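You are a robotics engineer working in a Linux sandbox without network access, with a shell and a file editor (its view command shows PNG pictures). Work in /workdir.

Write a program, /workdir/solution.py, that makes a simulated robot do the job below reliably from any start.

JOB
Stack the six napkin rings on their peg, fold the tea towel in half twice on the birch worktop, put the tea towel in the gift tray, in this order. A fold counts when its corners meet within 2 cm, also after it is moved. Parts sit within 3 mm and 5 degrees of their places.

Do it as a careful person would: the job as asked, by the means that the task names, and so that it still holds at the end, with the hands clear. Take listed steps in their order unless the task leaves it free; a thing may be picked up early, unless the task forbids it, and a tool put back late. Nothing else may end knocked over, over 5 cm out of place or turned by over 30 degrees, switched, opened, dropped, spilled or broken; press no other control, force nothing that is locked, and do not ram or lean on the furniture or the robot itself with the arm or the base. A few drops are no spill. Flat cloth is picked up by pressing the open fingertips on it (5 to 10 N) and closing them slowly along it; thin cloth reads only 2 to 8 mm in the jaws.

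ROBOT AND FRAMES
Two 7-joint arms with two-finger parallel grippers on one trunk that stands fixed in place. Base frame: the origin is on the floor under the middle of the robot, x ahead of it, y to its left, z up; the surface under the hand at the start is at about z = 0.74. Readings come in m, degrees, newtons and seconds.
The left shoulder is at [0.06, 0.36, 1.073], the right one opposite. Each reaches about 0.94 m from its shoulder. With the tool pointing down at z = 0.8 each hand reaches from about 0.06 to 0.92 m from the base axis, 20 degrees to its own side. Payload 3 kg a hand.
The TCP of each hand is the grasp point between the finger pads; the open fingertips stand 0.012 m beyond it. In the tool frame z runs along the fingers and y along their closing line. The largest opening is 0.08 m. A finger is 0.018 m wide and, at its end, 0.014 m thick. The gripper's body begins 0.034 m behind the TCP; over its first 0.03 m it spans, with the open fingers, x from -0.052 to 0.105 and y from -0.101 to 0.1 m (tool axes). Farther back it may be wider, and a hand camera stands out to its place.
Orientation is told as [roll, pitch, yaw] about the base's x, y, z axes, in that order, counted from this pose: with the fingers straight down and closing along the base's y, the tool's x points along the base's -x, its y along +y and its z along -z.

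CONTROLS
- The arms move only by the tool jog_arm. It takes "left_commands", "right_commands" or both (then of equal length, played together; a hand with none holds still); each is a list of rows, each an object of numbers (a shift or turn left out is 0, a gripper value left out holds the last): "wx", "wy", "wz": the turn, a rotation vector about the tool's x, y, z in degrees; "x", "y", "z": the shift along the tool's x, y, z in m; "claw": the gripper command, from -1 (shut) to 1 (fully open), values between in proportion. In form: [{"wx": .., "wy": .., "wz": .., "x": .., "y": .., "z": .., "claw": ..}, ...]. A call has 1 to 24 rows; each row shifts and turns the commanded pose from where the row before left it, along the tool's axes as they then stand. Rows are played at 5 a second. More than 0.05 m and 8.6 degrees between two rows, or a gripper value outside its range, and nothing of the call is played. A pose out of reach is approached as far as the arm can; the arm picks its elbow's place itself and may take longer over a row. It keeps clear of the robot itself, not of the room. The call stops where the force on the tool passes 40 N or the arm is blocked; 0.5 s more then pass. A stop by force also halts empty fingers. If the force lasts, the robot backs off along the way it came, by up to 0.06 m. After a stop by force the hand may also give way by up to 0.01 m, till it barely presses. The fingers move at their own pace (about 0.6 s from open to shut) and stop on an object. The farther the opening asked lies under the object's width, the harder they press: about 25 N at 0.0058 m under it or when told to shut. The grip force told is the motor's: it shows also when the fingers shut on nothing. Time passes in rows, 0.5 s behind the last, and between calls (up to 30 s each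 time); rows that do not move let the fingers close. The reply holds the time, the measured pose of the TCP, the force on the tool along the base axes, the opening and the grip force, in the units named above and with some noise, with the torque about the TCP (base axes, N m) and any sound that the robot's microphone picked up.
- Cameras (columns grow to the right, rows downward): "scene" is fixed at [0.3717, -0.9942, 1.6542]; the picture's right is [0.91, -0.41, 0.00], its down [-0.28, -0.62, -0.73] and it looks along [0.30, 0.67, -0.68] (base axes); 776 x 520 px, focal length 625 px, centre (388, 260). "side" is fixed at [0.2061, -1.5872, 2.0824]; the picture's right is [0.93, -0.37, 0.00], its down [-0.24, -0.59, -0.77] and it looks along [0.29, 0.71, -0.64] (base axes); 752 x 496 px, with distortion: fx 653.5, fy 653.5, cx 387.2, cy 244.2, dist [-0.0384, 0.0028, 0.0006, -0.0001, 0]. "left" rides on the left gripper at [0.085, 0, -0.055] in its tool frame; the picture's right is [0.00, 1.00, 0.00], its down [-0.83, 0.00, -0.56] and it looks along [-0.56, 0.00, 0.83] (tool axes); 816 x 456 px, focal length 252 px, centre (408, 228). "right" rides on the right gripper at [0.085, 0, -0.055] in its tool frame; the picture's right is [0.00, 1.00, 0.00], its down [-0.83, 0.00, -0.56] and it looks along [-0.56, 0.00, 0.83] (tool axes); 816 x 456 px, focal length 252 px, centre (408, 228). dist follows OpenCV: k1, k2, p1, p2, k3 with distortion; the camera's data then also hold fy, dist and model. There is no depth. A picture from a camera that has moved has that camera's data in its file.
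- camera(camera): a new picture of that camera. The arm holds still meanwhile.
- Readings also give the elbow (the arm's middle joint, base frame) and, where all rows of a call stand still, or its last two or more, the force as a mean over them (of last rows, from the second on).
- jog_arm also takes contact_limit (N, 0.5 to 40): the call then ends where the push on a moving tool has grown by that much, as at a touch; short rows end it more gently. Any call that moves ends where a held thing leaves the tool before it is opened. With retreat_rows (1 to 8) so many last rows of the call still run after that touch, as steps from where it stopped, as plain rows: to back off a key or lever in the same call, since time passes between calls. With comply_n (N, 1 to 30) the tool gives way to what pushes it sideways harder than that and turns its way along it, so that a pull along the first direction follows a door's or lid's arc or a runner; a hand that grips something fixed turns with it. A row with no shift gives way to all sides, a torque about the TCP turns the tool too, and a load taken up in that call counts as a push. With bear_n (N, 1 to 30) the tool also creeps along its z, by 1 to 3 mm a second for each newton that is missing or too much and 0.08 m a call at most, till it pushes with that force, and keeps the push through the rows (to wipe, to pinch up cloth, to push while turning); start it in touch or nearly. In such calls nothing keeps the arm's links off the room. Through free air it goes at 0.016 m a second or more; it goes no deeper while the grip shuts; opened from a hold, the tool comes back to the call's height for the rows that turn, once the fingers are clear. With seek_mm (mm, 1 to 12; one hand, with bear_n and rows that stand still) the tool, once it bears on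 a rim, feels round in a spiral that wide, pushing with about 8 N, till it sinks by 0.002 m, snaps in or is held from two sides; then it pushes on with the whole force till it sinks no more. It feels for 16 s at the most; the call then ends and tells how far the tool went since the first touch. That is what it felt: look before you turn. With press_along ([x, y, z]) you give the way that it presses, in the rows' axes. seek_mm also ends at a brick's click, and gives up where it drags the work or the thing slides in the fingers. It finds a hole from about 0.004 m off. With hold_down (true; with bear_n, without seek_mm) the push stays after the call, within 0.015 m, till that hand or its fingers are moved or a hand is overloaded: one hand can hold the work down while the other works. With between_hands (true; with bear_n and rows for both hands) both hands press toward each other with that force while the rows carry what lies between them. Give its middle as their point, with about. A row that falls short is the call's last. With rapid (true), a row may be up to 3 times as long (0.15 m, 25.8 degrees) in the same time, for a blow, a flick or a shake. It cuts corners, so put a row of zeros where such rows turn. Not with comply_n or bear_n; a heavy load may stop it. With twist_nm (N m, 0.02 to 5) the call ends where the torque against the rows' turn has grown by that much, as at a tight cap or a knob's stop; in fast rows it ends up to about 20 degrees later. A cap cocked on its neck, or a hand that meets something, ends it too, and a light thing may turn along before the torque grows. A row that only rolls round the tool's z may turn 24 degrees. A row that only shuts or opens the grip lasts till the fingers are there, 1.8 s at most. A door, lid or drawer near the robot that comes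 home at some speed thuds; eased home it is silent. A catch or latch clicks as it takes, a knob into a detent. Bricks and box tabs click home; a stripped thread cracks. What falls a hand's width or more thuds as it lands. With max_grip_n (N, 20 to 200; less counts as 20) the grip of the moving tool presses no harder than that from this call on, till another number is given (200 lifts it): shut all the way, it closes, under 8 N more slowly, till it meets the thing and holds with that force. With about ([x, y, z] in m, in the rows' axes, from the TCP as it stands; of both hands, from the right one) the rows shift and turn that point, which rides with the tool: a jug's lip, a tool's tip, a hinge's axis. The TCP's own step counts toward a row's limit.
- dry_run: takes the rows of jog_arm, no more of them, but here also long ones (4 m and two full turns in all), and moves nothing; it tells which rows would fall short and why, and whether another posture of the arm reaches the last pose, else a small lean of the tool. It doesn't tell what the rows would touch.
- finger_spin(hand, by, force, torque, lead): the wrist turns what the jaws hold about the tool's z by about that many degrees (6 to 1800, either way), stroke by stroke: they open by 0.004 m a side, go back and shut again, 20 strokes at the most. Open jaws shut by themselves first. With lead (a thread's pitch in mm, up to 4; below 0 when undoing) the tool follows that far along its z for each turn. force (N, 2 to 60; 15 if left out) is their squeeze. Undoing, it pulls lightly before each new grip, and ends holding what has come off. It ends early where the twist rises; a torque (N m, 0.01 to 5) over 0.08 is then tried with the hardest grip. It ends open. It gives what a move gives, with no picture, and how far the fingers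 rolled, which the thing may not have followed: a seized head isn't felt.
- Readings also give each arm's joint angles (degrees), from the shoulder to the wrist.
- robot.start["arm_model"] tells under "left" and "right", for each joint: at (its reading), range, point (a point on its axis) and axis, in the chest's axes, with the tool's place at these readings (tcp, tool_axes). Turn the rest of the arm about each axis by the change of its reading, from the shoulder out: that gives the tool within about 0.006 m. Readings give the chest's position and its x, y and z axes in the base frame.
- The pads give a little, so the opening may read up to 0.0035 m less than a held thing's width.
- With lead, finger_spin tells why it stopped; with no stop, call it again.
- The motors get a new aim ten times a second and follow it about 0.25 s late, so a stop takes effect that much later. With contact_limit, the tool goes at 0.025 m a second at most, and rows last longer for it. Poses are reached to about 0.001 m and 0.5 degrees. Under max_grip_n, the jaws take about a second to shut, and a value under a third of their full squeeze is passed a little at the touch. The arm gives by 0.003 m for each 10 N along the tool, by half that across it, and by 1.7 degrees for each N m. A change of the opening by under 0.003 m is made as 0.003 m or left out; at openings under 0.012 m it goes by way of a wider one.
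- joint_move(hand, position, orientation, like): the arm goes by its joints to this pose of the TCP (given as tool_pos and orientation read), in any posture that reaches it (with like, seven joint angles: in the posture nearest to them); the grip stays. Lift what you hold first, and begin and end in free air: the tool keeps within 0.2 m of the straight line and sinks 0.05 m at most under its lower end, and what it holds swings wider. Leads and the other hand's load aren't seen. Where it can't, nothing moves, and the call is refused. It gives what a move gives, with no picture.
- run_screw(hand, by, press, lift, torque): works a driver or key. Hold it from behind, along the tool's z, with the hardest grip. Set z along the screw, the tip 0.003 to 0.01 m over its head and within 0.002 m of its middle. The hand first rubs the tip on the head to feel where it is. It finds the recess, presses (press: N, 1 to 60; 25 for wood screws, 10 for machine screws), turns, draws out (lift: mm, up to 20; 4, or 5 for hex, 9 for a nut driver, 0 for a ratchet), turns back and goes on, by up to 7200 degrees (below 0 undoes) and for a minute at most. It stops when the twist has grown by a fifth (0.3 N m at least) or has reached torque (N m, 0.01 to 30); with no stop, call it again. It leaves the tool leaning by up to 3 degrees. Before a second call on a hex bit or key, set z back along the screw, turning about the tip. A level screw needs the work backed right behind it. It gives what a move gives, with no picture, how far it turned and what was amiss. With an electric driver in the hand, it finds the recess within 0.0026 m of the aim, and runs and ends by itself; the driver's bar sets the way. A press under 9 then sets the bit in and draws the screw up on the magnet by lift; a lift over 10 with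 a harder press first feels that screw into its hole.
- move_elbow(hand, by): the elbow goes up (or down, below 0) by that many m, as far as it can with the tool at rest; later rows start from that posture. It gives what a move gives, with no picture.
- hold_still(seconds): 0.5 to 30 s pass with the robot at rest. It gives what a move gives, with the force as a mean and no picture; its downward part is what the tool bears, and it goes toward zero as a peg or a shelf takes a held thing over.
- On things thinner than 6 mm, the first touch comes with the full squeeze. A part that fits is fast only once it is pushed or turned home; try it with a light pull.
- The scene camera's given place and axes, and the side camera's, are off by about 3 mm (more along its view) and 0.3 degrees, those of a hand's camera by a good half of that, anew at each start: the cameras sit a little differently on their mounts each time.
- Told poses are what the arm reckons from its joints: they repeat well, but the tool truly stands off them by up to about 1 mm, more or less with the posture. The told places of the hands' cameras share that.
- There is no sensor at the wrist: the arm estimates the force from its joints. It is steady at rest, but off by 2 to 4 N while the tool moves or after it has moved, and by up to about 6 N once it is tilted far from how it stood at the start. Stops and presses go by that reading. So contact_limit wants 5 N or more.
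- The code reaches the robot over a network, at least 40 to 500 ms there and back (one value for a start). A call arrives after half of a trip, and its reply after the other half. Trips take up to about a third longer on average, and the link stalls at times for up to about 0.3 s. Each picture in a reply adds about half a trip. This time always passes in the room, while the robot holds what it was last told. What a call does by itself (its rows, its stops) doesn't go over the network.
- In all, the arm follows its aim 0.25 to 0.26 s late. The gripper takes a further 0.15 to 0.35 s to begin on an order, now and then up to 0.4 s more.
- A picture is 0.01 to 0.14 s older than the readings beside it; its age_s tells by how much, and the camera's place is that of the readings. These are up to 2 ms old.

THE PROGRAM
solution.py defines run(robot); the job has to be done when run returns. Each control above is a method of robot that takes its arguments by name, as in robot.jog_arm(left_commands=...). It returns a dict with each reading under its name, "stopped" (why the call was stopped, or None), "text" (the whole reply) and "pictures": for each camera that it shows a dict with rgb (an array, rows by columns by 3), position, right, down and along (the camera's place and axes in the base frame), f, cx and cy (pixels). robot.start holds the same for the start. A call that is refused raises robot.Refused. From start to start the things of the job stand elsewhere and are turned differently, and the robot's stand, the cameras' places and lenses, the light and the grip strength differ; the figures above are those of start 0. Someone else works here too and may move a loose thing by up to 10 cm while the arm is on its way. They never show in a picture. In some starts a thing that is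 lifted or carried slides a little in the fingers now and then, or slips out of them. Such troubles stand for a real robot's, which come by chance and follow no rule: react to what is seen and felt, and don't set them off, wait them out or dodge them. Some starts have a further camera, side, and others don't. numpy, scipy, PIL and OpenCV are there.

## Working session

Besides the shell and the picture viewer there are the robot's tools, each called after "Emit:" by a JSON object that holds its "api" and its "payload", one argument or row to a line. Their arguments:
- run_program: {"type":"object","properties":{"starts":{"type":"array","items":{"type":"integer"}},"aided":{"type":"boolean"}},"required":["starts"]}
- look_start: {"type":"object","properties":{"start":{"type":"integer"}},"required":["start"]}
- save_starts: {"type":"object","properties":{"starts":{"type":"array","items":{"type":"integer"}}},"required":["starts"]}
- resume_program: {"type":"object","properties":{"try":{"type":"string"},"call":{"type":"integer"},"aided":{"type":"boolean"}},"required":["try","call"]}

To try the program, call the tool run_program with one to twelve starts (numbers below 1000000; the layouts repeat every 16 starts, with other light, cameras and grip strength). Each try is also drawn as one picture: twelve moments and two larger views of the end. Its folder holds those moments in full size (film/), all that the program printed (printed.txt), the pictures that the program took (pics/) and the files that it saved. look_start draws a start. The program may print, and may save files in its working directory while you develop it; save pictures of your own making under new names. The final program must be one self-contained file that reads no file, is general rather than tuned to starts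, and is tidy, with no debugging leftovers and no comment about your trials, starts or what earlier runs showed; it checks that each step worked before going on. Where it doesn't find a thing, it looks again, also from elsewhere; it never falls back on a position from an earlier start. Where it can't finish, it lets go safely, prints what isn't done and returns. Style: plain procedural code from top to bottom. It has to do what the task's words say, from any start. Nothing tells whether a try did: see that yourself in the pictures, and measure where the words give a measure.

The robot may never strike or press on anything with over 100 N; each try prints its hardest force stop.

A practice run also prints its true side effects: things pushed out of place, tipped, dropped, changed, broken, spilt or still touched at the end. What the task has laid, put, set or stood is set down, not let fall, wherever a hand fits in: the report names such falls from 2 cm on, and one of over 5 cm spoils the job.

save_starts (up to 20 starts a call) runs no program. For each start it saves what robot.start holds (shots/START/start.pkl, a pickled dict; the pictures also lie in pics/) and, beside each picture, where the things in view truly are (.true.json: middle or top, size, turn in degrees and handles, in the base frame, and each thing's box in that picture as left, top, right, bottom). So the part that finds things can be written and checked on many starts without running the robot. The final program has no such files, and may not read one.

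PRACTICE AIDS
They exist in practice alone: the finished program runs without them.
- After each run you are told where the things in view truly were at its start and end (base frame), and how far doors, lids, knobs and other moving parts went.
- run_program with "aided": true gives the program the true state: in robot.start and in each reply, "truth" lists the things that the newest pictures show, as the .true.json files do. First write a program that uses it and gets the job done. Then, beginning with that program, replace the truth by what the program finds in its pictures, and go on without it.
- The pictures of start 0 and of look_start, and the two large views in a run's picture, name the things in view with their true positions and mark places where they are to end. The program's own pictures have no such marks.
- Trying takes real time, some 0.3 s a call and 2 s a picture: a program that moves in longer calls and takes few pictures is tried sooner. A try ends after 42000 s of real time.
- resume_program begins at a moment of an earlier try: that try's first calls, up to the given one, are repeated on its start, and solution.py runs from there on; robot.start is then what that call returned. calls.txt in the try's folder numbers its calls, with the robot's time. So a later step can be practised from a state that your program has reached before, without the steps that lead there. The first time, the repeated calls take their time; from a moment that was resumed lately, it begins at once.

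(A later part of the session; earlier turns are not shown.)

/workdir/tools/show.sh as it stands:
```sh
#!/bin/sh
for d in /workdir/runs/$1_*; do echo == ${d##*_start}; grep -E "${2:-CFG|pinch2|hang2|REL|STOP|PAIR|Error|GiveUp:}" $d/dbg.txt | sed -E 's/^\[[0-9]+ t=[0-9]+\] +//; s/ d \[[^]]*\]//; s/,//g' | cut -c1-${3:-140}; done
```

Emit:
{"api": "run_program", "payload": {
  "starts": [490,494,506,510,522,526,538,542,554,558,570,574],
  "aided": true
}}

```text
start 490: the program ran to its end; ended at 143 s after 82 calls; force stops 0; side effects: none; picture: runs/024_start490/film.png
truly, at the start (base frame, m): napkin ring middle [0.302, 0.423, 0.758], turned 164.0 degrees; napkin ring middle [0.28, 0.531, 0.754], turned 173.0 degrees; napkin ring middle [0.397, 0.393, 0.758], turned -40.0 degrees; napkin ring middle [0.404, 0.497, 0.758], turned -60.0 degrees; napkin ring middle [0.469, 0.359, 0.754], turned -175.0 degrees; napkin ring middle [0.483, 0.531, 0.758], turned 170.0 degrees; tea towel middle [0.664, 0.173, 0.741], its own corners [[0.82, 0.418, 0.741], [0.484, 0.395, 0.752], [0.512, -0.063, 0.741], [0.845, -0.041, 0.747]], 100% lying open; birch worktop top [0.648, 0.09, 0.74], turned -90.0 degrees; gift tray top [0.5, -0.344, 0.744], turned -96.0 degrees; wooden peg middle [0.57, 0.455, 0.818], turned -90.0 degrees; ring board middle [0.453, 0.455, 0.744], turned -90.0 degrees
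truly, at the end (base frame, m): napkin ring middle [0.302, 0.423, 0.758], turned 164.0 degrees; napkin ring middle [0.28, 0.531, 0.754], turned 173.0 degrees; napkin ring middle [0.397, 0.393, 0.758], turned -40.0 degrees; napkin ring middle [0.404, 0.497, 0.758], turned -60.0 degrees; napkin ring middle [0.469, 0.359, 0.754], turned -174.0 degrees; napkin ring middle [0.483, 0.531, 0.758], turned 170.0 degrees; tea towel middle [0.486, -0.292, 0.759], its own corners [[0.389, -0.162, 0.761], [0.43, -0.239, 0.749], [0.46, -0.187, 0.741], [0.396, -0.167, 0.751]], 26% lying open; birch worktop top [0.648, 0.09, 0.74], turned -90.0 degrees; gift tray top [0.5, -0.35, 0.744], turned -96.0 degrees; gift tray middle [0.5, -0.35, 0.752], turned -96.0 degrees; wooden peg middle [0.57, 0.455, 0.818], turned -90.0 degrees; ring board middle [0.453, 0.455, 0.744], turned -90.0 degrees; ink pot middle [0.703, -0.665, 0.75], turned -90.0 degrees
truly, parts that move: pink box inner wall turns from 90 (shut) to 0 (open) degrees: 0 at the start, 0 to 0 on the way, 0 at the end; pink box wall top turns from 90 (shut) to 0 (open) degrees: -0 at the start, -0 to -0 on the way, -0 at the end; pink box right front ear turns from 90 (shut) to 0 (open) degrees: -0 at the start, -0 to -0 on the way, -0 at the end

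start 494: the program ran to its end; ended at 154 s after 86 calls; force stops 0; side effects: none; picture: runs/024_start494/film.png
truly, at the start (base frame, m): napkin ring middle [0.381, 0.271, 0.755], turned 112.0 degrees; napkin ring middle [0.426, 0.347, 0.758], turned 160.0 degrees; napkin ring middle [0.469, 0.216, 0.755], turned 92.0 degrees; napkin ring middle [0.504, 0.347, 0.758], turned -60.0 degrees; napkin ring middle [0.581, 0.263, 0.759], turned 9.0 degrees; napkin ring middle [0.582, 0.347, 0.758], turned 80.0 degrees; tea towel middle [0.667, 0.009, 0.741], its own corners [[0.864, 0.223, 0.741], [0.53, 0.259, 0.75], [0.476, -0.197, 0.741], [0.81, -0.235, 0.741]], 100% lying open; birch worktop top [0.748, -0.06, 0.74], turned -90.0 degrees; gift tray top [0.567, -0.487, 0.744], turned -85.0 degrees; wooden peg middle [0.67, 0.305, 0.818], turned -90.0 degrees; ring board middle [0.553, 0.305, 0.744], turned -90.0 degrees
truly, at the end (base frame, m): napkin ring middle [0.381, 0.271, 0.755], turned 112.0 degrees; napkin ring middle [0.426, 0.347, 0.758], turned 160.0 degrees; napkin ring middle [0.469, 0.216, 0.755], turned 92.0 degrees; napkin ring middle [0.504, 0.347, 0.758], turned -60.0 degrees; napkin ring middle [0.582, 0.262, 0.758], turned 10.0 degrees; napkin ring middle [0.582, 0.347, 0.758], turned 80.0 degrees; tea towel middle [0.564, -0.49, 0.75], its own corners [[0.475, -0.394, 0.745], [0.471, -0.39, 0.747], [0.468, -0.397, 0.747], [0.468, -0.409, 0.746]], 24% lying open; birch worktop top [0.748, -0.06, 0.74], turned -90.0 degrees; gift tray top [0.568, -0.498, 0.744], turned -85.0 degrees; gift tray middle [0.568, -0.498, 0.752], turned -85.0 degrees; wooden peg middle [0.67, 0.305, 0.818], turned -90.0 degrees;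 ring board middle [0.553, 0.305, 0.744], turned -90.0 degrees
truly, parts that move: pink box inner wall turns from 90 (shut) to 0 (open) degrees: 0 at the start, 0 to 0 on the way, 0 at the end; pink box right front ear turns from 90 (shut) to 0 (open) degrees: -0 at the start, -0 to -0 on the way, -0 at the end; pink box wall top turns from 90 (shut) to 0 (open) degrees: -0 at the start, -0 to -0 on the way, -0 at the end

start 506: the program ran to its end; ended at 158 s after 85 calls; force stops 0; side effects: none; picture: runs/024_start506/film.png
truly, at the start (base frame, m): napkin ring middle [0.302, 0.423, 0.758], turned 164.0 degrees; napkin ring middle [0.28, 0.53, 0.754], turned 173.0 degrees; napkin ring middle [0.397, 0.393, 0.758], turned -40.0 degrees; napkin ring middle [0.404, 0.497, 0.758], turned -60.0 degrees; napkin ring middle [0.469, 0.359, 0.754], turned -175.0 degrees; napkin ring middle [0.483, 0.531, 0.758], turned 170.0 degrees; tea towel middle [0.664, 0.173, 0.741], its own corners [[0.82, 0.418, 0.741], [0.485, 0.395, 0.752], [0.512, -0.063, 0.741], [0.845, -0.042, 0.747]], 100% lying open; birch worktop top [0.648, 0.09, 0.74], turned -90.0 degrees; gift tray top [0.5, -0.345, 0.744], turned -96.0 degrees; wooden peg middle [0.57, 0.455, 0.818], turned -90.0 degrees; ring board middle [0.453, 0.455, 0.744], turned -90.0 degrees; card leaflet middle [0.942, 0.09, 0.873], turned -90.0 degrees; gift tray middle [0.5, -0.345, 0.752], turned -96.0 degrees
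truly, at the end (base frame, m): napkin ring middle [0.302, 0.423, 0.758], turned 164.0 degrees; napkin ring middle [0.28, 0.53, 0.754], turned 173.0 degrees; napkin ring middle [0.397, 0.393, 0.758], turned -40.0 degrees; napkin ring middle [0.404, 0.497, 0.758], turned -60.0 degrees; napkin ring middle [0.469, 0.359, 0.754], turned -174.0 degrees; napkin ring middle [0.483, 0.531, 0.758], turned 170.0 degrees; tea towel middle [0.503, -0.349, 0.749], its own corners [[0.606, -0.296, 0.745], [0.624, -0.283, 0.751], [0.617, -0.264, 0.745], [0.62, -0.293, 0.749]], 27% lying open; birch worktop top [0.648, 0.09, 0.74], turned -90.0 degrees; gift tray top [0.5, -0.345, 0.744], turned -96.0 degrees; gift tray middle [0.5, -0.345, 0.752], turned -96.0 degrees; wooden peg middle [0.57, 0.455, 0.818], turned -90.0 degrees; ring board middle [0.453, 0.455, 0.744], turned -90.0 degrees; ink pot middle [0.703, -0.665, 0.75], turned -90.0 degrees
truly, parts that move: pink box inner wall turns from 90 (shut) to 0 (open) degrees: 0 at the start, 0 to 0 on the way, 0 at the end; pink box right front ear turns from 90 (shut) to 0 (open) degrees: -0 at the start, -0 to -0 on the way, -0 at the end; pink box wall top turns from 90 (shut) to 0 (open) degrees: -0 at the start, -0 to -0 on the way, -0 at the end

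start 510: the program ran to its end; ended at 175 s after 86 calls; force stops 0; side effects: none; picture: runs/024_start510/film.png
truly, at the start (base frame, m): napkin ring middle [0.381, 0.271, 0.755], turned 112.0 degrees; napkin ring middle [0.426, 0.347, 0.758], turned 160.0 degrees; napkin ring middle [0.469, 0.216, 0.755], turned 92.0 degrees; napkin ring middle [0.504, 0.347, 0.758], turned -60.0 degrees; napkin ring middle [0.581, 0.263, 0.759], turned 9.0 degrees; napkin ring middle [0.582, 0.347, 0.758], turned 80.0 degrees; tea towel middle [0.667, 0.009, 0.741], its own corners [[0.864, 0.223, 0.741], [0.53, 0.259, 0.75], [0.476, -0.197, 0.741], [0.81, -0.235, 0.741]], 100% lying open; birch worktop top [0.748, -0.06, 0.74], turned -90.0 degrees; gift tray top [0.567, -0.487, 0.744], turned -85.0 degrees; wooden peg middle [0.67, 0.305, 0.818], turned -90.0 degrees; ring board middle [0.553, 0.305, 0.744], turned -90.0 degrees; gift tray middle [0.567, -0.487, 0.752], turned -85.0 degrees
truly, at the end (base frame, m): napkin ring middle [0.381, 0.271, 0.755], turned 112.0 degrees; napkin ring middle [0.426, 0.347, 0.758], turned 160.0 degrees; napkin ring middle [0.469, 0.216, 0.755], turned 92.0 degrees; napkin ring middle [0.504, 0.347, 0.758], turned -60.0 degrees; napkin ring middle [0.582, 0.262, 0.758], turned 10.0 degrees; napkin ring middle [0.582, 0.347, 0.758], turned 80.0 degrees; tea towel middle [0.561, -0.451, 0.759], its own corners [[0.575, -0.287, 0.741], [0.502, -0.393, 0.762], [0.502, -0.381, 0.766], [0.556, -0.302, 0.742]], 22% lying open; birch worktop top [0.748, -0.06, 0.74], turned -90.0 degrees; gift tray top [0.568, -0.493, 0.744], turned -85.0 degrees; gift tray middle [0.568, -0.493, 0.752], turned -85.0 degrees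; wooden peg middle [0.67, 0.305, 0.818], turned -90.0 degrees; ring board middle [0.553, 0.305, 0.744], turned -90.0 degrees
truly, parts that move: pink box inner wall turns from 90 (shut) to 0 (open) degrees: 0 at the start, 0 to 0 on the way, 0 at the end; pink box right front ear turns from 90 (shut) to 0 (open) degrees: -0 at the start, -0 to -0 on the way, -0 at the end; pink box wall top turns from 90 (shut) to 0 (open) degrees: -0 at the start, -0 to -0 on the way, -0 at the end

start 522: the program ran to its end; ended at 176 s after 83 calls; force stops 0; side effects: none; picture: runs/024_start522/film.png
truly, at the start (base frame, m): napkin ring middle [0.302, 0.423, 0.758], turned 164.0 degrees; napkin ring middle [0.28, 0.53, 0.754], turned 173.0 degrees; napkin ring middle [0.397, 0.393, 0.758], turned -40.0 degrees; napkin ring middle [0.404, 0.497, 0.758], turned -60.0 degrees; napkin ring middle [0.469, 0.359, 0.754], turned -175.0 degrees; napkin ring middle [0.483, 0.531, 0.758], turned 170.0 degrees; tea towel middle [0.664, 0.173, 0.741], its own corners [[0.82, 0.418, 0.741], [0.485, 0.395, 0.752], [0.512, -0.063, 0.741], [0.845, -0.042, 0.747]], 100% lying open; birch worktop top [0.648, 0.09, 0.74], turned -90.0 degrees; gift tray top [0.5, -0.345, 0.744], turned -96.0 degrees; wooden peg middle [0.57, 0.455, 0.818], turned -90.0 degrees; ring board middle [0.453, 0.455, 0.744], turned -90.0 degrees
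truly, at the end (base frame, m): napkin ring middle [0.302, 0.423, 0.758], turned 164.0 degrees; napkin ring middle [0.28, 0.53, 0.754], turned 173.0 degrees; napkin ring middle [0.397, 0.393, 0.758], turned -40.0 degrees; napkin ring middle [0.404, 0.497, 0.758], turned -60.0 degrees; napkin ring middle [0.469, 0.359, 0.754], turned -174.0 degrees; napkin ring middle [0.483, 0.531, 0.758], turned 170.0 degrees; tea towel middle [0.489, -0.346, 0.751], its own corners [[0.429, -0.229, 0.745], [0.405, -0.245, 0.748], [0.399, -0.249, 0.747], [0.399, -0.247, 0.745]], 25% lying open; birch worktop top [0.648, 0.09, 0.74], turned -90.0 degrees; gift tray top [0.5, -0.348, 0.744], turned -96.0 degrees; gift tray middle [0.5, -0.348, 0.752], turned -96.0 degrees; wooden peg middle [0.57, 0.455, 0.818], turned -90.0 degrees; ring board middle [0.453, 0.455, 0.744], turned -90.0 degrees; ink pot middle [0.703, -0.665, 0.75], turned -90.0 degrees
truly, parts that move: pink box inner wall turns from 90 (shut) to 0 (open) degrees: 0 at the start, 0 to 0 on the way, 0 at the end; pink box wall top turns from 90 (shut) to 0 (open) degrees: -0 at the start, -0 to -0 on the way, -0 at the end; pink box right front ear turns from 90 (shut) to 0 (open) degrees: -0 at the start, -0 to -0 on the way, -0 at the end

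start 526: the program ran to its end; ended at 155 s after 87 calls; force stops 0; side effects: none; picture: runs/024_start526/film.png
truly, at the start (base frame, m): napkin ring middle [0.381, 0.271, 0.755], turned 112.0 degrees; napkin ring middle [0.426, 0.347, 0.758], turned 160.0 degrees; napkin ring middle [0.469, 0.216, 0.755], turned 92.0 degrees; napkin ring middle [0.504, 0.347, 0.758], turned -60.0 degrees; napkin ring middle [0.581, 0.263, 0.759], turned 9.0 degrees; napkin ring middle [0.582, 0.347, 0.758], turned 80.0 degrees; tea towel middle [0.667, 0.009, 0.741], its own corners [[0.864, 0.223, 0.741], [0.53, 0.259, 0.75], [0.476, -0.197, 0.741], [0.81, -0.235, 0.741]], 100% lying open; birch worktop top [0.748, -0.06, 0.74], turned -90.0 degrees; gift tray top [0.567, -0.487, 0.744], turned -85.0 degrees; wooden peg middle [0.67, 0.305, 0.818], turned -90.0 degrees; ring board middle [0.553, 0.305, 0.744], turned -90.0 degrees
truly, at the end (base frame, m): napkin ring middle [0.381, 0.271, 0.755], turned 112.0 degrees; napkin ring middle [0.426, 0.347, 0.758], turned 160.0 degrees; napkin ring middle [0.469, 0.216, 0.755], turned 92.0 degrees; napkin ring middle [0.504, 0.347, 0.758], turned -60.0 degrees; napkin ring middle [0.582, 0.262, 0.758], turned 10.0 degrees; napkin ring middle [0.582, 0.347, 0.758], turned 80.0 degrees; tea towel middle [0.56, -0.458, 0.749], its own corners [[0.687, -0.36, 0.745], [0.672, -0.389, 0.746], [0.633, -0.374, 0.753], [0.641, -0.359, 0.766]], 28% lying open; birch worktop top [0.748, -0.06, 0.74], turned -90.0 degrees; gift tray top [0.567, -0.487, 0.744], turned -85.0 degrees; gift tray middle [0.567, -0.487, 0.752], turned -85.0 degrees; wooden peg middle [0.67, 0.305, 0.818], turned -90.0 degrees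; ring board middle [0.553, 0.305, 0.744], turned -90.0 degrees
truly, parts that move: pink box inner wall turns from 90 (shut) to 0 (open) degrees: 0 at the start, 0 to 0 on the way, 0 at the end

start 538: the program ran to its end; ended at 157 s after 82 calls; force stops 0; side effects: none; picture: runs/024_start538/film.png
truly, at the start (base frame, m): napkin ring middle [0.302, 0.423, 0.758], turned 164.0 degrees; napkin ring middle [0.28, 0.53, 0.754], turned 173.0 degrees; napkin ring middle [0.397, 0.393, 0.758], turned -40.0 degrees; napkin ring middle [0.404, 0.497, 0.758], turned -60.0 degrees; napkin ring middle [0.469, 0.359, 0.754], turned -175.0 degrees; napkin ring middle [0.483, 0.531, 0.758], turned 170.0 degrees; tea towel middle [0.664, 0.173, 0.741], its own corners [[0.82, 0.418, 0.741], [0.485, 0.395, 0.752], [0.512, -0.063, 0.741], [0.845, -0.042, 0.747]], 100% lying open; birch worktop top [0.648, 0.09, 0.74], turned -90.0 degrees; gift tray top [0.5, -0.345, 0.744], turned -96.0 degrees; wooden peg middle [0.57, 0.455, 0.818], turned -90.0 degrees; ring board middle [0.453, 0.455, 0.744], turned -90.0 degrees
truly, at the end (base frame, m): napkin ring middle [0.302, 0.423, 0.758], turned 164.0 degrees; napkin ring middle [0.28, 0.53, 0.754], turned 173.0 degrees; napkin ring middle [0.397, 0.393, 0.758], turned -40.0 degrees; napkin ring middle [0.404, 0.497, 0.758], turned -60.0 degrees; napkin ring middle [0.469, 0.359, 0.754], turned -174.0 degrees; napkin ring middle [0.483, 0.531, 0.758], turned 170.0 degrees; tea towel middle [0.507, -0.308, 0.758], its own corners [[0.549, -0.163, 0.741], [0.422, -0.232, 0.75], [0.421, -0.223, 0.754], [0.522, -0.171, 0.741]], 26% lying open; birch worktop top [0.648, 0.09, 0.74], turned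 -90.0 degrees; gift tray top [0.5, -0.352, 0.744], turned -96.0 degrees; gift tray middle [0.5, -0.352, 0.752], turned -96.0 degrees; wooden peg middle [0.57, 0.455, 0.818], turned -90.0 degrees; ring board middle [0.453, 0.455, 0.744], turned -90.0 degrees; ink pot middle [0.703, -0.665, 0.75], turned -90.0 degrees
truly, parts that move: pink box inner wall turns from 90 (shut) to 0 (open) degrees: 0 at the start, 0 to 0 on the way, 0 at the end; pink box wall top turns from 90 (shut) to 0 (open) degrees: -0 at the start, -0 to -0 on the way, -0 at the end; pink box right front ear turns from 90 (shut) to 0 (open) degrees: -0 at the start, -0 to -0 on the way, -0 at the end

start 542: the program ran to its end; ended at 157 s after 86 calls; force stops 0; side effects: none; picture: runs/024_start542/film.png
truly, at the start (base frame, m): napkin ring middle [0.381, 0.271, 0.755], turned 112.0 degrees; napkin ring middle [0.426, 0.347, 0.758], turned 160.0 degrees; napkin ring middle [0.469, 0.216, 0.755], turned 92.0 degrees; napkin ring middle [0.504, 0.347, 0.758], turned -60.0 degrees; napkin ring middle [0.581, 0.263, 0.759], turned 9.0 degrees; napkin ring middle [0.582, 0.347, 0.758], turned 80.0 degrees; tea towel middle [0.667, 0.009, 0.741], its own corners [[0.864, 0.223, 0.741], [0.53, 0.259, 0.75], [0.476, -0.197, 0.741], [0.81, -0.235, 0.741]], 100% lying open; birch worktop top [0.748, -0.06, 0.74], turned -90.0 degrees; gift tray top [0.567, -0.487, 0.744], turned -85.0 degrees; ring board middle [0.553, 0.305, 0.744], turned -90.0 degrees; wooden peg middle [0.67, 0.305, 0.818], turned -90.0 degrees
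truly, at the end (base frame, m): napkin ring middle [0.381, 0.271, 0.755], turned 112.0 degrees; napkin ring middle [0.426, 0.347, 0.758], turned 160.0 degrees; napkin ring middle [0.469, 0.216, 0.755], turned 92.0 degrees; napkin ring middle [0.504, 0.347, 0.758], turned -60.0 degrees; napkin ring middle [0.582, 0.262, 0.758], turned 10.0 degrees; napkin ring middle [0.582, 0.347, 0.758], turned 80.0 degrees; tea towel middle [0.576, -0.497, 0.749], its own corners [[0.521, -0.389, 0.752], [0.49, -0.393, 0.748], [0.479, -0.397, 0.745], [0.51, -0.39, 0.752]], 27% lying open; birch worktop top [0.748, -0.06, 0.74], turned -90.0 degrees; gift tray top [0.569, -0.505, 0.744], turned -85.0 degrees; gift tray middle [0.569, -0.505, 0.752], turned -85.0 degrees; wooden peg middle [0.67, 0.305, 0.818], turned -90.0 degrees; ring board middle [0.553, 0.305, 0.744], turned -90.0 degrees
truly, parts that move: pink box inner wall turns from 90 (shut) to 0 (open) degrees: 0 at the start, 0 to 0 on the way, 0 at the end; pink box right front ear turns from 90 (shut) to 0 (open) degrees: -0 at the start, -0 to -0 on the way, -0 at the end; pink box wall top turns from 90 (shut) to 0 (open) degrees: -0 at the start, -0 to -0 on the way, -0 at the end

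start 554: the program ran to its end; ended at 163 s after 85 calls; force stops 0; side effects: none; picture: runs/024_start554/film.png
truly, at the start (base frame, m): napkin ring middle [0.302, 0.423, 0.758], turned 164.0 degrees; napkin ring middle [0.28, 0.53, 0.754], turned 173.0 degrees; napkin ring middle [0.397, 0.393, 0.758], turned -40.0 degrees; napkin ring middle [0.404, 0.497, 0.758], turned -60.0 degrees; napkin ring middle [0.469, 0.359, 0.754], turned -175.0 degrees; napkin ring middle [0.483, 0.531, 0.758], turned 170.0 degrees; tea towel middle [0.664, 0.173, 0.741], its own corners [[0.82, 0.418, 0.741], [0.485, 0.395, 0.752], [0.512, -0.063, 0.741], [0.845, -0.042, 0.747]], 100% lying open; birch worktop top [0.648, 0.09, 0.74], turned -90.0 degrees; gift tray top [0.5, -0.345, 0.744], turned -96.0 degrees; wooden peg middle [0.57, 0.455, 0.818], turned -90.0 degrees; ring board middle [0.453, 0.455, 0.744], turned -90.0 degrees
truly, at the end (base frame, m): napkin ring middle [0.302, 0.423, 0.758], turned 164.0 degrees; napkin ring middle [0.28, 0.53, 0.754], turned 173.0 degrees; napkin ring middle [0.397, 0.393, 0.758], turned -40.0 degrees; napkin ring middle [0.404, 0.497, 0.758], turned -60.0 degrees; napkin ring middle [0.469, 0.359, 0.754], turned -174.0 degrees; napkin ring middle [0.483, 0.531, 0.758], turned 170.0 degrees; tea towel middle [0.501, -0.347, 0.748], its own corners [[0.621, -0.269, 0.745], [0.611, -0.278, 0.75], [0.607, -0.267, 0.748], [0.607, -0.265, 0.747]], 26% lying open; birch worktop top [0.648, 0.09, 0.74], turned -90.0 degrees; gift tray top [0.5, -0.345, 0.744], turned -96.0 degrees; gift tray middle [0.5, -0.345, 0.752], turned -96.0 degrees; wooden peg middle [0.57, 0.455, 0.818], turned -90.0 degrees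; ring board middle [0.453, 0.455, 0.744], turned -90.0 degrees; ink pot middle [0.703, -0.665, 0.75], turned -90.0 degrees
truly, parts that move: pink box inner wall turns from 90 (shut) to 0 (open) degrees: 0 at the start, 0 to 0 on the way, 0 at the end

start 558: the program ran to its end; ended at 168 s after 86 calls; force stops 0; side effects: none; picture: runs/024_start558/film.png
truly, at the start (base frame, m): napkin ring middle [0.381, 0.271, 0.755], turned 112.0 degrees; napkin ring middle [0.426, 0.347, 0.758], turned 160.0 degrees; napkin ring middle [0.469, 0.216, 0.755], turned 92.0 degrees; napkin ring middle [0.504, 0.347, 0.758], turned -60.0 degrees; napkin ring middle [0.581, 0.263, 0.759], turned 9.0 degrees; napkin ring middle [0.582, 0.347, 0.758], turned 80.0 degrees; tea towel middle [0.667, 0.009, 0.741], its own corners [[0.865, 0.223, 0.741], [0.53, 0.259, 0.75], [0.476, -0.197, 0.741], [0.81, -0.235, 0.741]], 100% lying open; birch worktop top [0.748, -0.06, 0.74], turned -90.0 degrees; gift tray top [0.567, -0.487, 0.744], turned -85.0 degrees; wooden peg middle [0.67, 0.305, 0.818], turned -90.0 degrees; ring board middle [0.553, 0.305, 0.744], turned -90.0 degrees
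truly, at the end (base frame, m): napkin ring middle [0.381, 0.271, 0.755], turned 112.0 degrees; napkin ring middle [0.426, 0.347, 0.758], turned 160.0 degrees; napkin ring middle [0.469, 0.216, 0.755], turned 92.0 degrees; napkin ring middle [0.504, 0.347, 0.758], turned -60.0 degrees; napkin ring middle [0.582, 0.262, 0.758], turned 10.0 degrees; napkin ring middle [0.582, 0.347, 0.758], turned 80.0 degrees; tea towel middle [0.544, -0.454, 0.759], its own corners [[0.472, -0.335, 0.742], [0.477, -0.409, 0.749], [0.459, -0.363, 0.757], [0.484, -0.33, 0.741]], 24% lying open; birch worktop top [0.748, -0.06, 0.74], turned -90.0 degrees; gift tray top [0.567, -0.499, 0.744], turned -85.0 degrees; gift tray middle [0.567, -0.499, 0.752], turned -85.0 degrees; wooden peg middle [0.67, 0.305, 0.818], turned -90.0 degrees; ring board middle [0.553, 0.305, 0.744], turned -90.0 degrees
truly, parts that move: pink box inner wall turns from 90 (shut) to 0 (open) degrees: 0 at the start, 0 to 0 on the way, 0 at the end; pink box right front ear turns from 90 (shut) to 0 (open) degrees: -0 at the start, -0 to -0 on the way, -0 at the end; pink box wall top turns from 90 (shut) to 0 (open) degrees: -0 at the start, -0 to -0 on the way, -0 at the end

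start 570: the program ran to its end; ended at 191 s after 83 calls; force stops 0; side effects: none; picture: runs/024_start570/film.png
truly, at the start (base frame, m): napkin ring middle [0.302, 0.423, 0.758], turned 164.0 degrees; napkin ring middle [0.28, 0.53, 0.754], turned 173.0 degrees; napkin ring middle [0.397, 0.393, 0.758], turned -40.0 degrees; napkin ring middle [0.404, 0.497, 0.758], turned -60.0 degrees; napkin ring middle [0.469, 0.359, 0.754], turned -175.0 degrees; napkin ring middle [0.483, 0.531, 0.758], turned 170.0 degrees; tea towel middle [0.664, 0.173, 0.741], its own corners [[0.82, 0.418, 0.741], [0.485, 0.395, 0.752], [0.512, -0.063, 0.741], [0.845, -0.042, 0.747]], 100% lying open; birch worktop top [0.648, 0.09, 0.74], turned -90.0 degrees; gift tray top [0.5, -0.345, 0.744], turned -96.0 degrees; wooden peg middle [0.57, 0.455, 0.818], turned -90.0 degrees; ring board middle [0.453, 0.455, 0.744], turned -90.0 degrees; card leaflet middle [0.942, 0.09, 0.873], turned -90.0 degrees; gift tray middle [0.5, -0.345, 0.752], turned -96.0 degrees
truly, at the end (base frame, m): napkin ring middle [0.302, 0.423, 0.758], turned 164.0 degrees; napkin ring middle [0.28, 0.53, 0.754], turned 173.0 degrees; napkin ring middle [0.397, 0.393, 0.758], turned -40.0 degrees; napkin ring middle [0.469, 0.359, 0.754], turned -174.0 degrees; napkin ring middle [0.483, 0.531, 0.758], turned 170.0 degrees; tea towel middle [0.5, -0.332, 0.752], its own corners [[0.459, -0.223, 0.781], [0.45, -0.231, 0.756], [0.439, -0.226, 0.754], [0.439, -0.222, 0.758]], 23% lying open; birch worktop top [0.648, 0.09, 0.74], turned -90.0 degrees; gift tray top [0.5, -0.349, 0.744], turned -96.0 degrees; gift tray middle [0.5, -0.349, 0.752], turned -96.0 degrees; wooden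 peg middle [0.57, 0.455, 0.818], turned -90.0 degrees; ring board middle [0.453, 0.455, 0.744], turned -90.0 degrees; ink pot middle [0.703, -0.665, 0.75], turned -90.0 degrees
truly, parts that move: pink box inner wall turns from 90 (shut) to 0 (open) degrees: 0 at the start, 0 to 0 on the way, 0 at the end; pink box wall top turns from 90 (shut) to 0 (open) degrees: -0 at the start, -0 to -0 on the way, -0 at the end; pink box right front ear turns from 90 (shut) to 0 (open) degrees: -0 at the start, -0 to -0 on the way, -0 at the end; pink box front wall turns from 90 (shut) to 0 (open) degrees: -0 at the start, -0 to -0 on the way, -0 at the end

start 574: the program ran to its end; ended at 152 s after 86 calls; force stops 0; side effects: none; picture: runs/024_start574/film.png
truly, at the start (base frame, m): napkin ring middle [0.381, 0.271, 0.755], turned 112.0 degrees; napkin ring middle [0.426, 0.347, 0.758], turned 160.0 degrees; napkin ring middle [0.469, 0.216, 0.755], turned 92.0 degrees; napkin ring middle [0.504, 0.347, 0.758], turned -60.0 degrees; napkin ring middle [0.581, 0.263, 0.759], turned 9.0 degrees; napkin ring middle [0.582, 0.347, 0.758], turned 80.0 degrees; tea towel middle [0.667, 0.009, 0.741], its own corners [[0.865, 0.223, 0.741], [0.53, 0.259, 0.75], [0.476, -0.197, 0.741], [0.81, -0.235, 0.741]], 100% lying open; birch worktop top [0.748, -0.06, 0.74], turned -90.0 degrees; gift tray top [0.567, -0.487, 0.744], turned -85.0 degrees; wooden peg middle [0.67, 0.305, 0.818], turned -90.0 degrees; ring board middle [0.553, 0.305, 0.744], turned -90.0 degrees
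truly, at the end (base frame, m): napkin ring middle [0.381, 0.271, 0.755], turned 112.0 degrees; napkin ring middle [0.426, 0.347, 0.758], turned 160.0 degrees; napkin ring middle [0.469, 0.216, 0.755], turned 92.0 degrees; napkin ring middle [0.504, 0.347, 0.758], turned -60.0 degrees; napkin ring middle [0.582, 0.262, 0.758], turned 10.0 degrees; napkin ring middle [0.582, 0.347, 0.758], turned 80.0 degrees; tea towel middle [0.566, -0.473, 0.748], its own corners [[0.671, -0.383, 0.745], [0.67, -0.386, 0.749], [0.665, -0.38, 0.748], [0.661, -0.379, 0.747]], 26% lying open; birch worktop top [0.748, -0.06, 0.74], turned -90.0 degrees; gift tray top [0.567, -0.487, 0.744], turned -85.0 degrees; gift tray middle [0.567, -0.487, 0.752], turned -85.0 degrees; wooden peg middle [0.67, 0.305, 0.818], turned -90.0 degrees; ring board middle [0.553, 0.305, 0.744], turned -90.0 degrees
truly, parts that move: pink box inner wall turns from 90 (shut) to 0 (open) degrees: 0 at the start, 0 to 0 on the way, 0 at the end; pink box right front ear turns from 90 (shut) to 0 (open) degrees: -0 at the start, -0 to -0 on the way, -0 at the end; pink box wall top turns from 90 (shut) to 0 (open) degrees: -0 at the start, -0 to -0 on the way, -0 at the end
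```

```bash
cd /workdir; tools/show.sh 024 "CFG|hang1|pinch2|hang2|REL free|REL gri|REL in|REL end|STOP|PAIR|Error|GiveUp:"
```

```text
== 490
CFG 45 (0 0 0.02) (1 0.035 0.05 1)
hang1 across [-23 -23 -11 -13] along [35 -301 -304 31] z [23 21 16 18] w [2.2 2.2]
PAIR fold1 c0-c3 [1.0 1.0] c1-c2 [1.0 -1.0] c3 [709.0 130.0] top 16
pinch2 across [132 -132 -136 134] along [21 19 18 18] z [3 3 1 1] w [8.3 8.1]
hang2 across [8 -6 -4 0] along [15 21 21 10] z [33 41 33 29] w [7.7 6.6]
REL free long [-5 -2 3 5] side [-3 6 5 -8] max 16 at [548 125] top 25 w [34.7 34.7]
REL gripped long [-5 -1 3 4] side [-2 5 5 -8] max 15 at [463 36] top 35 w [79.7 9.9]
REL in long [33 -17 -41 25] side [22 -52 10 20] max 89 at [418 -181] top 46 w [79.7 9.5]
REL end long [32 -16 -41 25] side [23 -49 6 19] max 88 at [419 -189] top 46 w [79.7 79.9]
== 494
CFG 0 (-0.004 -0.004 0.02) (1 0.04 0.06 0)
hang1 across [-1 -2 0 7] along [32 -304 -303 28] z [13 12 12 16] w [2.0 2.0]
PAIR fold1 c0-c3 [1.0 7.0] c1-c2 [1.0 5.0] c3 [705.0 129.0] top 14
pinch2 across [135 -128 -133 137] along [23 26 20 15] z [3 1 1 1] w [6.8 4.1]
hang2 across [2 -12 -9 -7] along [19 30 19 10] z [33 47 34 29] w [6.5 4.1]
REL free long [-5 -6 4 6] side [-2 11 1 -11] max 25 at [547 130] top 21 w [35.4 35.4]
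REL gripped long [-5 -5 4 5] side [1 9 1 -11] max 22 at [451 -139] top 31 w [79.9 9.9]
REL in long [-6 -1 3 4] side [4 7 0 -11] max 18 at [471 -386] top 39 w [79.9 8.5]
REL end long [-5 -1 2 3] side [3 7 1 -11] max 19 at [470 -398] top 35 w [79.9 79.9]
== 506
CFG 0 (0.004 0.004 0.02) (0 0.012 0.045 1)
hang1 across [-4 -7 -5 5] along [34 -302 -304 32] z [13 10 12 17] w [2.2 2.2]
PAIR fold1 c0-c3 [0.0 7.0] c1-c2 [1.0 4.0] c3 [705.0 130.0] top 14
pinch2 across [124 -137 -141 125] along [26 21 14 19] z [3 1 1 1] w [6.7 5.9]
hang2 across [5 -12 -9 -4] along [28 19 11 17] z [51 30 19 45] w [6.1 5.8]
REL free long [-21 11 19 -10] side [11 -1 -9 -2] max 45 at [546 128] top 21 w [35.3 34.7]
REL gripped long [-21 10 20 -9] side [10 0 -8 -2] max 44 at [653 -14] top 21 w [79.7 10.1]
REL in long [-13 1 19 -8] side [-9 7 -2 4] max 33 at [617 -284] top 33 w [79.7 9.5]
REL end long [-13 2 20 -9] side [-9 7 -2 4] max 34 at [617 -284] top 32 w [79.7 79.7]
== 510
CFG 45 (0 -0.005 0.05) (1 0.035 0.05 0)
hang1 across [-30 -22 6 -13] along [33 -301 -306 27] z [22 21 16 17] w [2.2 2.0]
PAIR fold1 c0-c3 [3.0 2.0] c1-c2 [4.0 4.0] c3 [706.0 130.0] top 14
pinch2 across [131 -131 -136 131] along [33 22 18 31] z [3 2 1 1] w [6.8 6.2]
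hang2 across [5 -5 -4 -2] along [34 22 17 27] z [38 44 32 30] w [3.7 3.2]
REL free long [-9 -1 7 3] side [9 -4 -8 3] max 24 at [550 134] top 30 w [34.7 35.2]
REL gripped long [-11 3 6 2] side [14 -16 -5 8] max 33 at [456 -124] top 50 w [79.6 7.2]
REL in long [-47 38 37 -27] side [51 -52 -38 39] max 136 at [532 -331] top 52 w [79.6 5.9]
REL end long [-46 36 35 -26] side [50 -49 -37 37] max 130 at [534 -341] top 49 w [79.6 80.0]
== 522
CFG 0 (0 0.005 0.05) (1 0.045 0.07 1)
hang1 across [-3 -8 -5 5] along [31 -305 -306 29] z [12 12 13 16] w [2.4 2.2]
PAIR fold1 c0-c3 [1.0 7.0] c1-c2 [1.0 5.0] c3 [705.0 128.0] top 14
STOP jog_arm {'bear_n': 10} stopped in row 11 (right hand): the held thing left the tool; the commanded pose is now the measured one [0.5405
pinch2 across [138 -136 -141 150] along [25 29 23 16] z [3 1 1 1] w [5.3 7.0]
hang2 across [16 -8 -7 -1] along [29 21 11 13] z [37 31 19 15] w [3.8 2.9]
REL free long [-21 1 10 9] side [11 3 -7 -6] max 36 at [538 128] top 27 w [34.8 35.0]
REL gripped long [-21 2 10 9] side [13 0 -7 -6] max 37 at [448 31] top 46 w [79.9 7.2]
REL in long [-20 2 9 9] side [16 -3 -7 -5] max 37 at [409 -237] top 49 w [79.9 7.0]
REL end long [-19 3 8 8] side [16 -3 -7 -5] max 36 at [408 -242] top 41 w [79.9 79.4]
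== 526
CFG 0 (-0.004 -0.004 0.05) (0 0.022 0.06 1)
hang1 across [-6 10 23 12] along [35 -300 -302 34] z [1 1 28 30] w [2.3 2.3]
PAIR fold1 c0-c3 [1.0 41.0] c1-c2 [1.0 40.0] c3 [706.0 113.0] top 15
pinch2 across [134 -129 -137 136] along [31 25 -19 -9] z [1 1 1 1] w [7.2 4.6]
hang2 across [-2 -12 0 -1] along [28 20 -19 -12] z [35 43 32 29] w [6.8 4.2]
REL free long [-8 -4 6 6] side [26 16 -25 -19] max 53 at [546 134] top 33 w [35.0 35.3]
REL gripped long [-7 -4 5 5] side [28 17 -26 -19] max 55 at [637 -119] top 33 w [79.4 11.0]
REL in long [8 -20 -1 13] side [30 11 -25 -16] max 56 at [658 -370] top 33 w [79.4 10.6]
REL end long [8 -20 -1 13] side [30 12 -25 -16] max 56 at [658 -370] top 29 w [79.4 80.2]
== 538
CFG 45 (0.004 0.004 0.05) (1 0.035 0.05 1)
hang1 across [-23 -23 -9 -11] along [35 -301 -304 32] z [24 21 15 20] w [2.3 1.9]
PAIR fold1 c0-c3 [1.0 0.0] c1-c2 [2.0 -2.0] c3 [706.0 131.0] top 14
pinch2 across [128 -137 -144 131] along [27 23 23 26] z [3 3 1 1] w [5.3 4.2]
hang2 across [23 -5 -3 13] along [24 20 20 19] z [43 31 21 35] w [4.6 3.8]
REL free long [-17 5 14 -3] side [3 3 2 -7] max 31 at [541 127] top 22 w [35.0 35.0]
REL gripped long [-17 6 14 -2] side [3 1 3 -7] max 31 at [470 40] top 32 w [80.2 7.6]
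REL in long [-65 50 54 -39] side [43 -42 -34 32] max 143 at [476 -194] top 47 w [80.2 3.4]
REL end long [-67 53 54 -41] side [41 -40 -32 31] max 145 at [479 -197] top 38 w [80.2 80.2]
== 542
CFG 0 (0 0 0.02) (1 0.04 0.06 0)
hang1 across [-1 -1 1 7] along [34 -301 -301 30] z [14 10 11 17] w [2.4 2.2]
PAIR fold1 c0-c3 [1.0 8.0] c1-c2 [1.0 6.0] c3 [707.0 127.0] top 14
pinch2 across [122 -138 -144 125] along [28 19 11 19] z [3 1 1 1] w [4.1 7.2]
hang2 across [11 -12 0 -1] along [28 19 7 17] z [49 32 18 43] w [4.1 7.0]
REL free long [-22 11 20 -10] side [12 -1 -11 1] max 49 at [550 129] top 27 w [35.0 35.0]
REL gripped long [-23 10 22 -9] side [14 -7 -9 2] max 50 at [464 -133] top 35 w [79.7 7.4]
REL in long [-23 11 22 -10] side [8 -4 -7 3] max 50 at [496 -381] top 39 w [79.7 7.4]
REL end long [-21 10 21 -10] side [1 0 -3 1] max 43 at [500 -392] top 34 w [79.7 79.7]
== 554
CFG 0 (0 -0.005 0.05) (0 0.012 0.045 1)
hang1 across [-4 -9 -6 4] along [33 -303 -304 31] z [12 10 11 16] w [2.1 2.1]
PAIR fold1 c0-c3 [0.0 8.0] c1-c2 [0.0 6.0] c3 [704.0 128.0] top 14
pinch2 across [136 -131 -132 135] along [30 23 19 23] z [3 2 1 1] w [6.0 7.5]
hang2 across [16 -11 -9 1] along [32 21 21 22] z [38 44 34 31] w [3.9 7.2]
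REL free long [-11 1 8 2] side [10 -4 -4 -3] max 24 at [553 141] top 23 w [35.1 35.1]
REL gripped long [-8 -2 7 3] side [10 -3 -4 -3] max 22 at [652 -10] top 30 w [80.1 5.4]
REL in long [2 -9 3 5] side [9 0 -5 -5] max 15 at [611 -270] top 34 w [80.1 3.0]
REL end long [2 -8 2 4] side [9 0 -5 -5] max 15 at [611 -270] top 32 w [80.1 80.1]
== 558
CFG 45 (0.004 0.004 0.02) (1 0.035 0.05 0)
hang1 across [-24 -25 -5 -15] along [34 -300 -302 30] z [24 19 14 19] w [2.3 2.5]
PAIR fold1 c0-c3 [1.0 1.0] c1-c2 [3.0 2.0] c3 [706.0 129.0] top 14
pinch2 across [125 -136 -140 127] along [26 22 18 24] z [3 2 1 1] w [7.4 7.0]
hang2 across [2 -12 -11 -6] along [28 16 12 21] z [49 30 18 43] w [6.9 5.2]
REL free long [-21 10 19 -9] side [8 -2 -8 1] max 43 at [546 125] top 22 w [34.8 35.4]
REL gripped long [-22 12 19 -9] side [10 -9 -4 2] max 44 at [464 -127] top 32 w [80.0 9.6]
REL in long [-2 2 15 -15] side [23 -49 -1 28] max 80 at [475 -347] top 53 w [80.0 9.1]
REL end long [-1 0 14 -14] side [24 -50 -3 28] max 80 at [473 -359] top 50 w [80.0 79.7]
== 570
CFG 0 (-0.004 -0.004 0.02) (1 0.045 0.07 1)
hang1 across [-3 -6 -3 5] along [33 -303 -305 31] z [13 10 12 17] w [2.4 2.2]
PAIR fold1 c0-c3 [1.0 8.0] c1-c2 [0.0 6.0] c3 [704.0 128.0] top 14
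pinch2 across [134 -128 -133 136] along [28 27 19 19] z [3 1 1 1] w [7.2 5.5]
hang2 across [7 -7 -5 -1] along [28 26 17 16] z [34 45 32 28] w [7.0 3.4]
REL free long [-6 -5 6 7] side [6 5 -4 -6] max 18 at [548 132] top 21 w [35.0 35.3]
STOP jog_arm {'bear_n': 9} stopped in row 19 (right hand): the held thing left the tool; the commanded pose is now the measured one [0.5007 
REL gripped long [-6 -7 6 7] side [9 -2 -3 -3] max 18 at [457 42] top 41 w [79.7 5.0]
REL in long [-12 -5 8 8] side [11 -8 -5 1] max 37 at [448 -220] top 52 w [79.7 4.8]
REL end long [-12 -4 8 8] side [4 -5 -1 3] max 34 at [447 -226] top 52 w [79.7 79.7]
== 574
CFG 0 (0 0.005 0.05) (0 0.022 0.06 1)
hang1 across [-2 -5 -2 6] along [34 -299 -299 31] z [13 11 12 17] w [2.2 2.0]
PAIR fold1 c0-c3 [1.0 7.0] c1-c2 [1.0 6.0] c3 [706.0 127.0] top 14
pinch2 across [131 -132 -134 132] along [25 31 26 18] z [3 3 1 1] w [11.0 3.3]
hang2 across [5 -3 -4 0] along [17 18 9 8] z [37 31 26 33] w [8.6 3.1]
REL free long [-11 8 7 -3] side [3 4 1 -9] max 19 at [546 126] top 34 w [34.5 35.2]
REL gripped long [-12 6 8 -2] side [3 5 1 -9] max 19 at [647 -130] top 36 w [79.9 3.3]
REL in long [-1 -4 2 3] side [4 3 -2 -5] max 12 at [667 -382] top 36 w [79.9 3.3]
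REL end long [-1 -4 2 3] side [4 3 -2 -5] max 12 at [667 -382] top 28 w [79.9 79.6]
```

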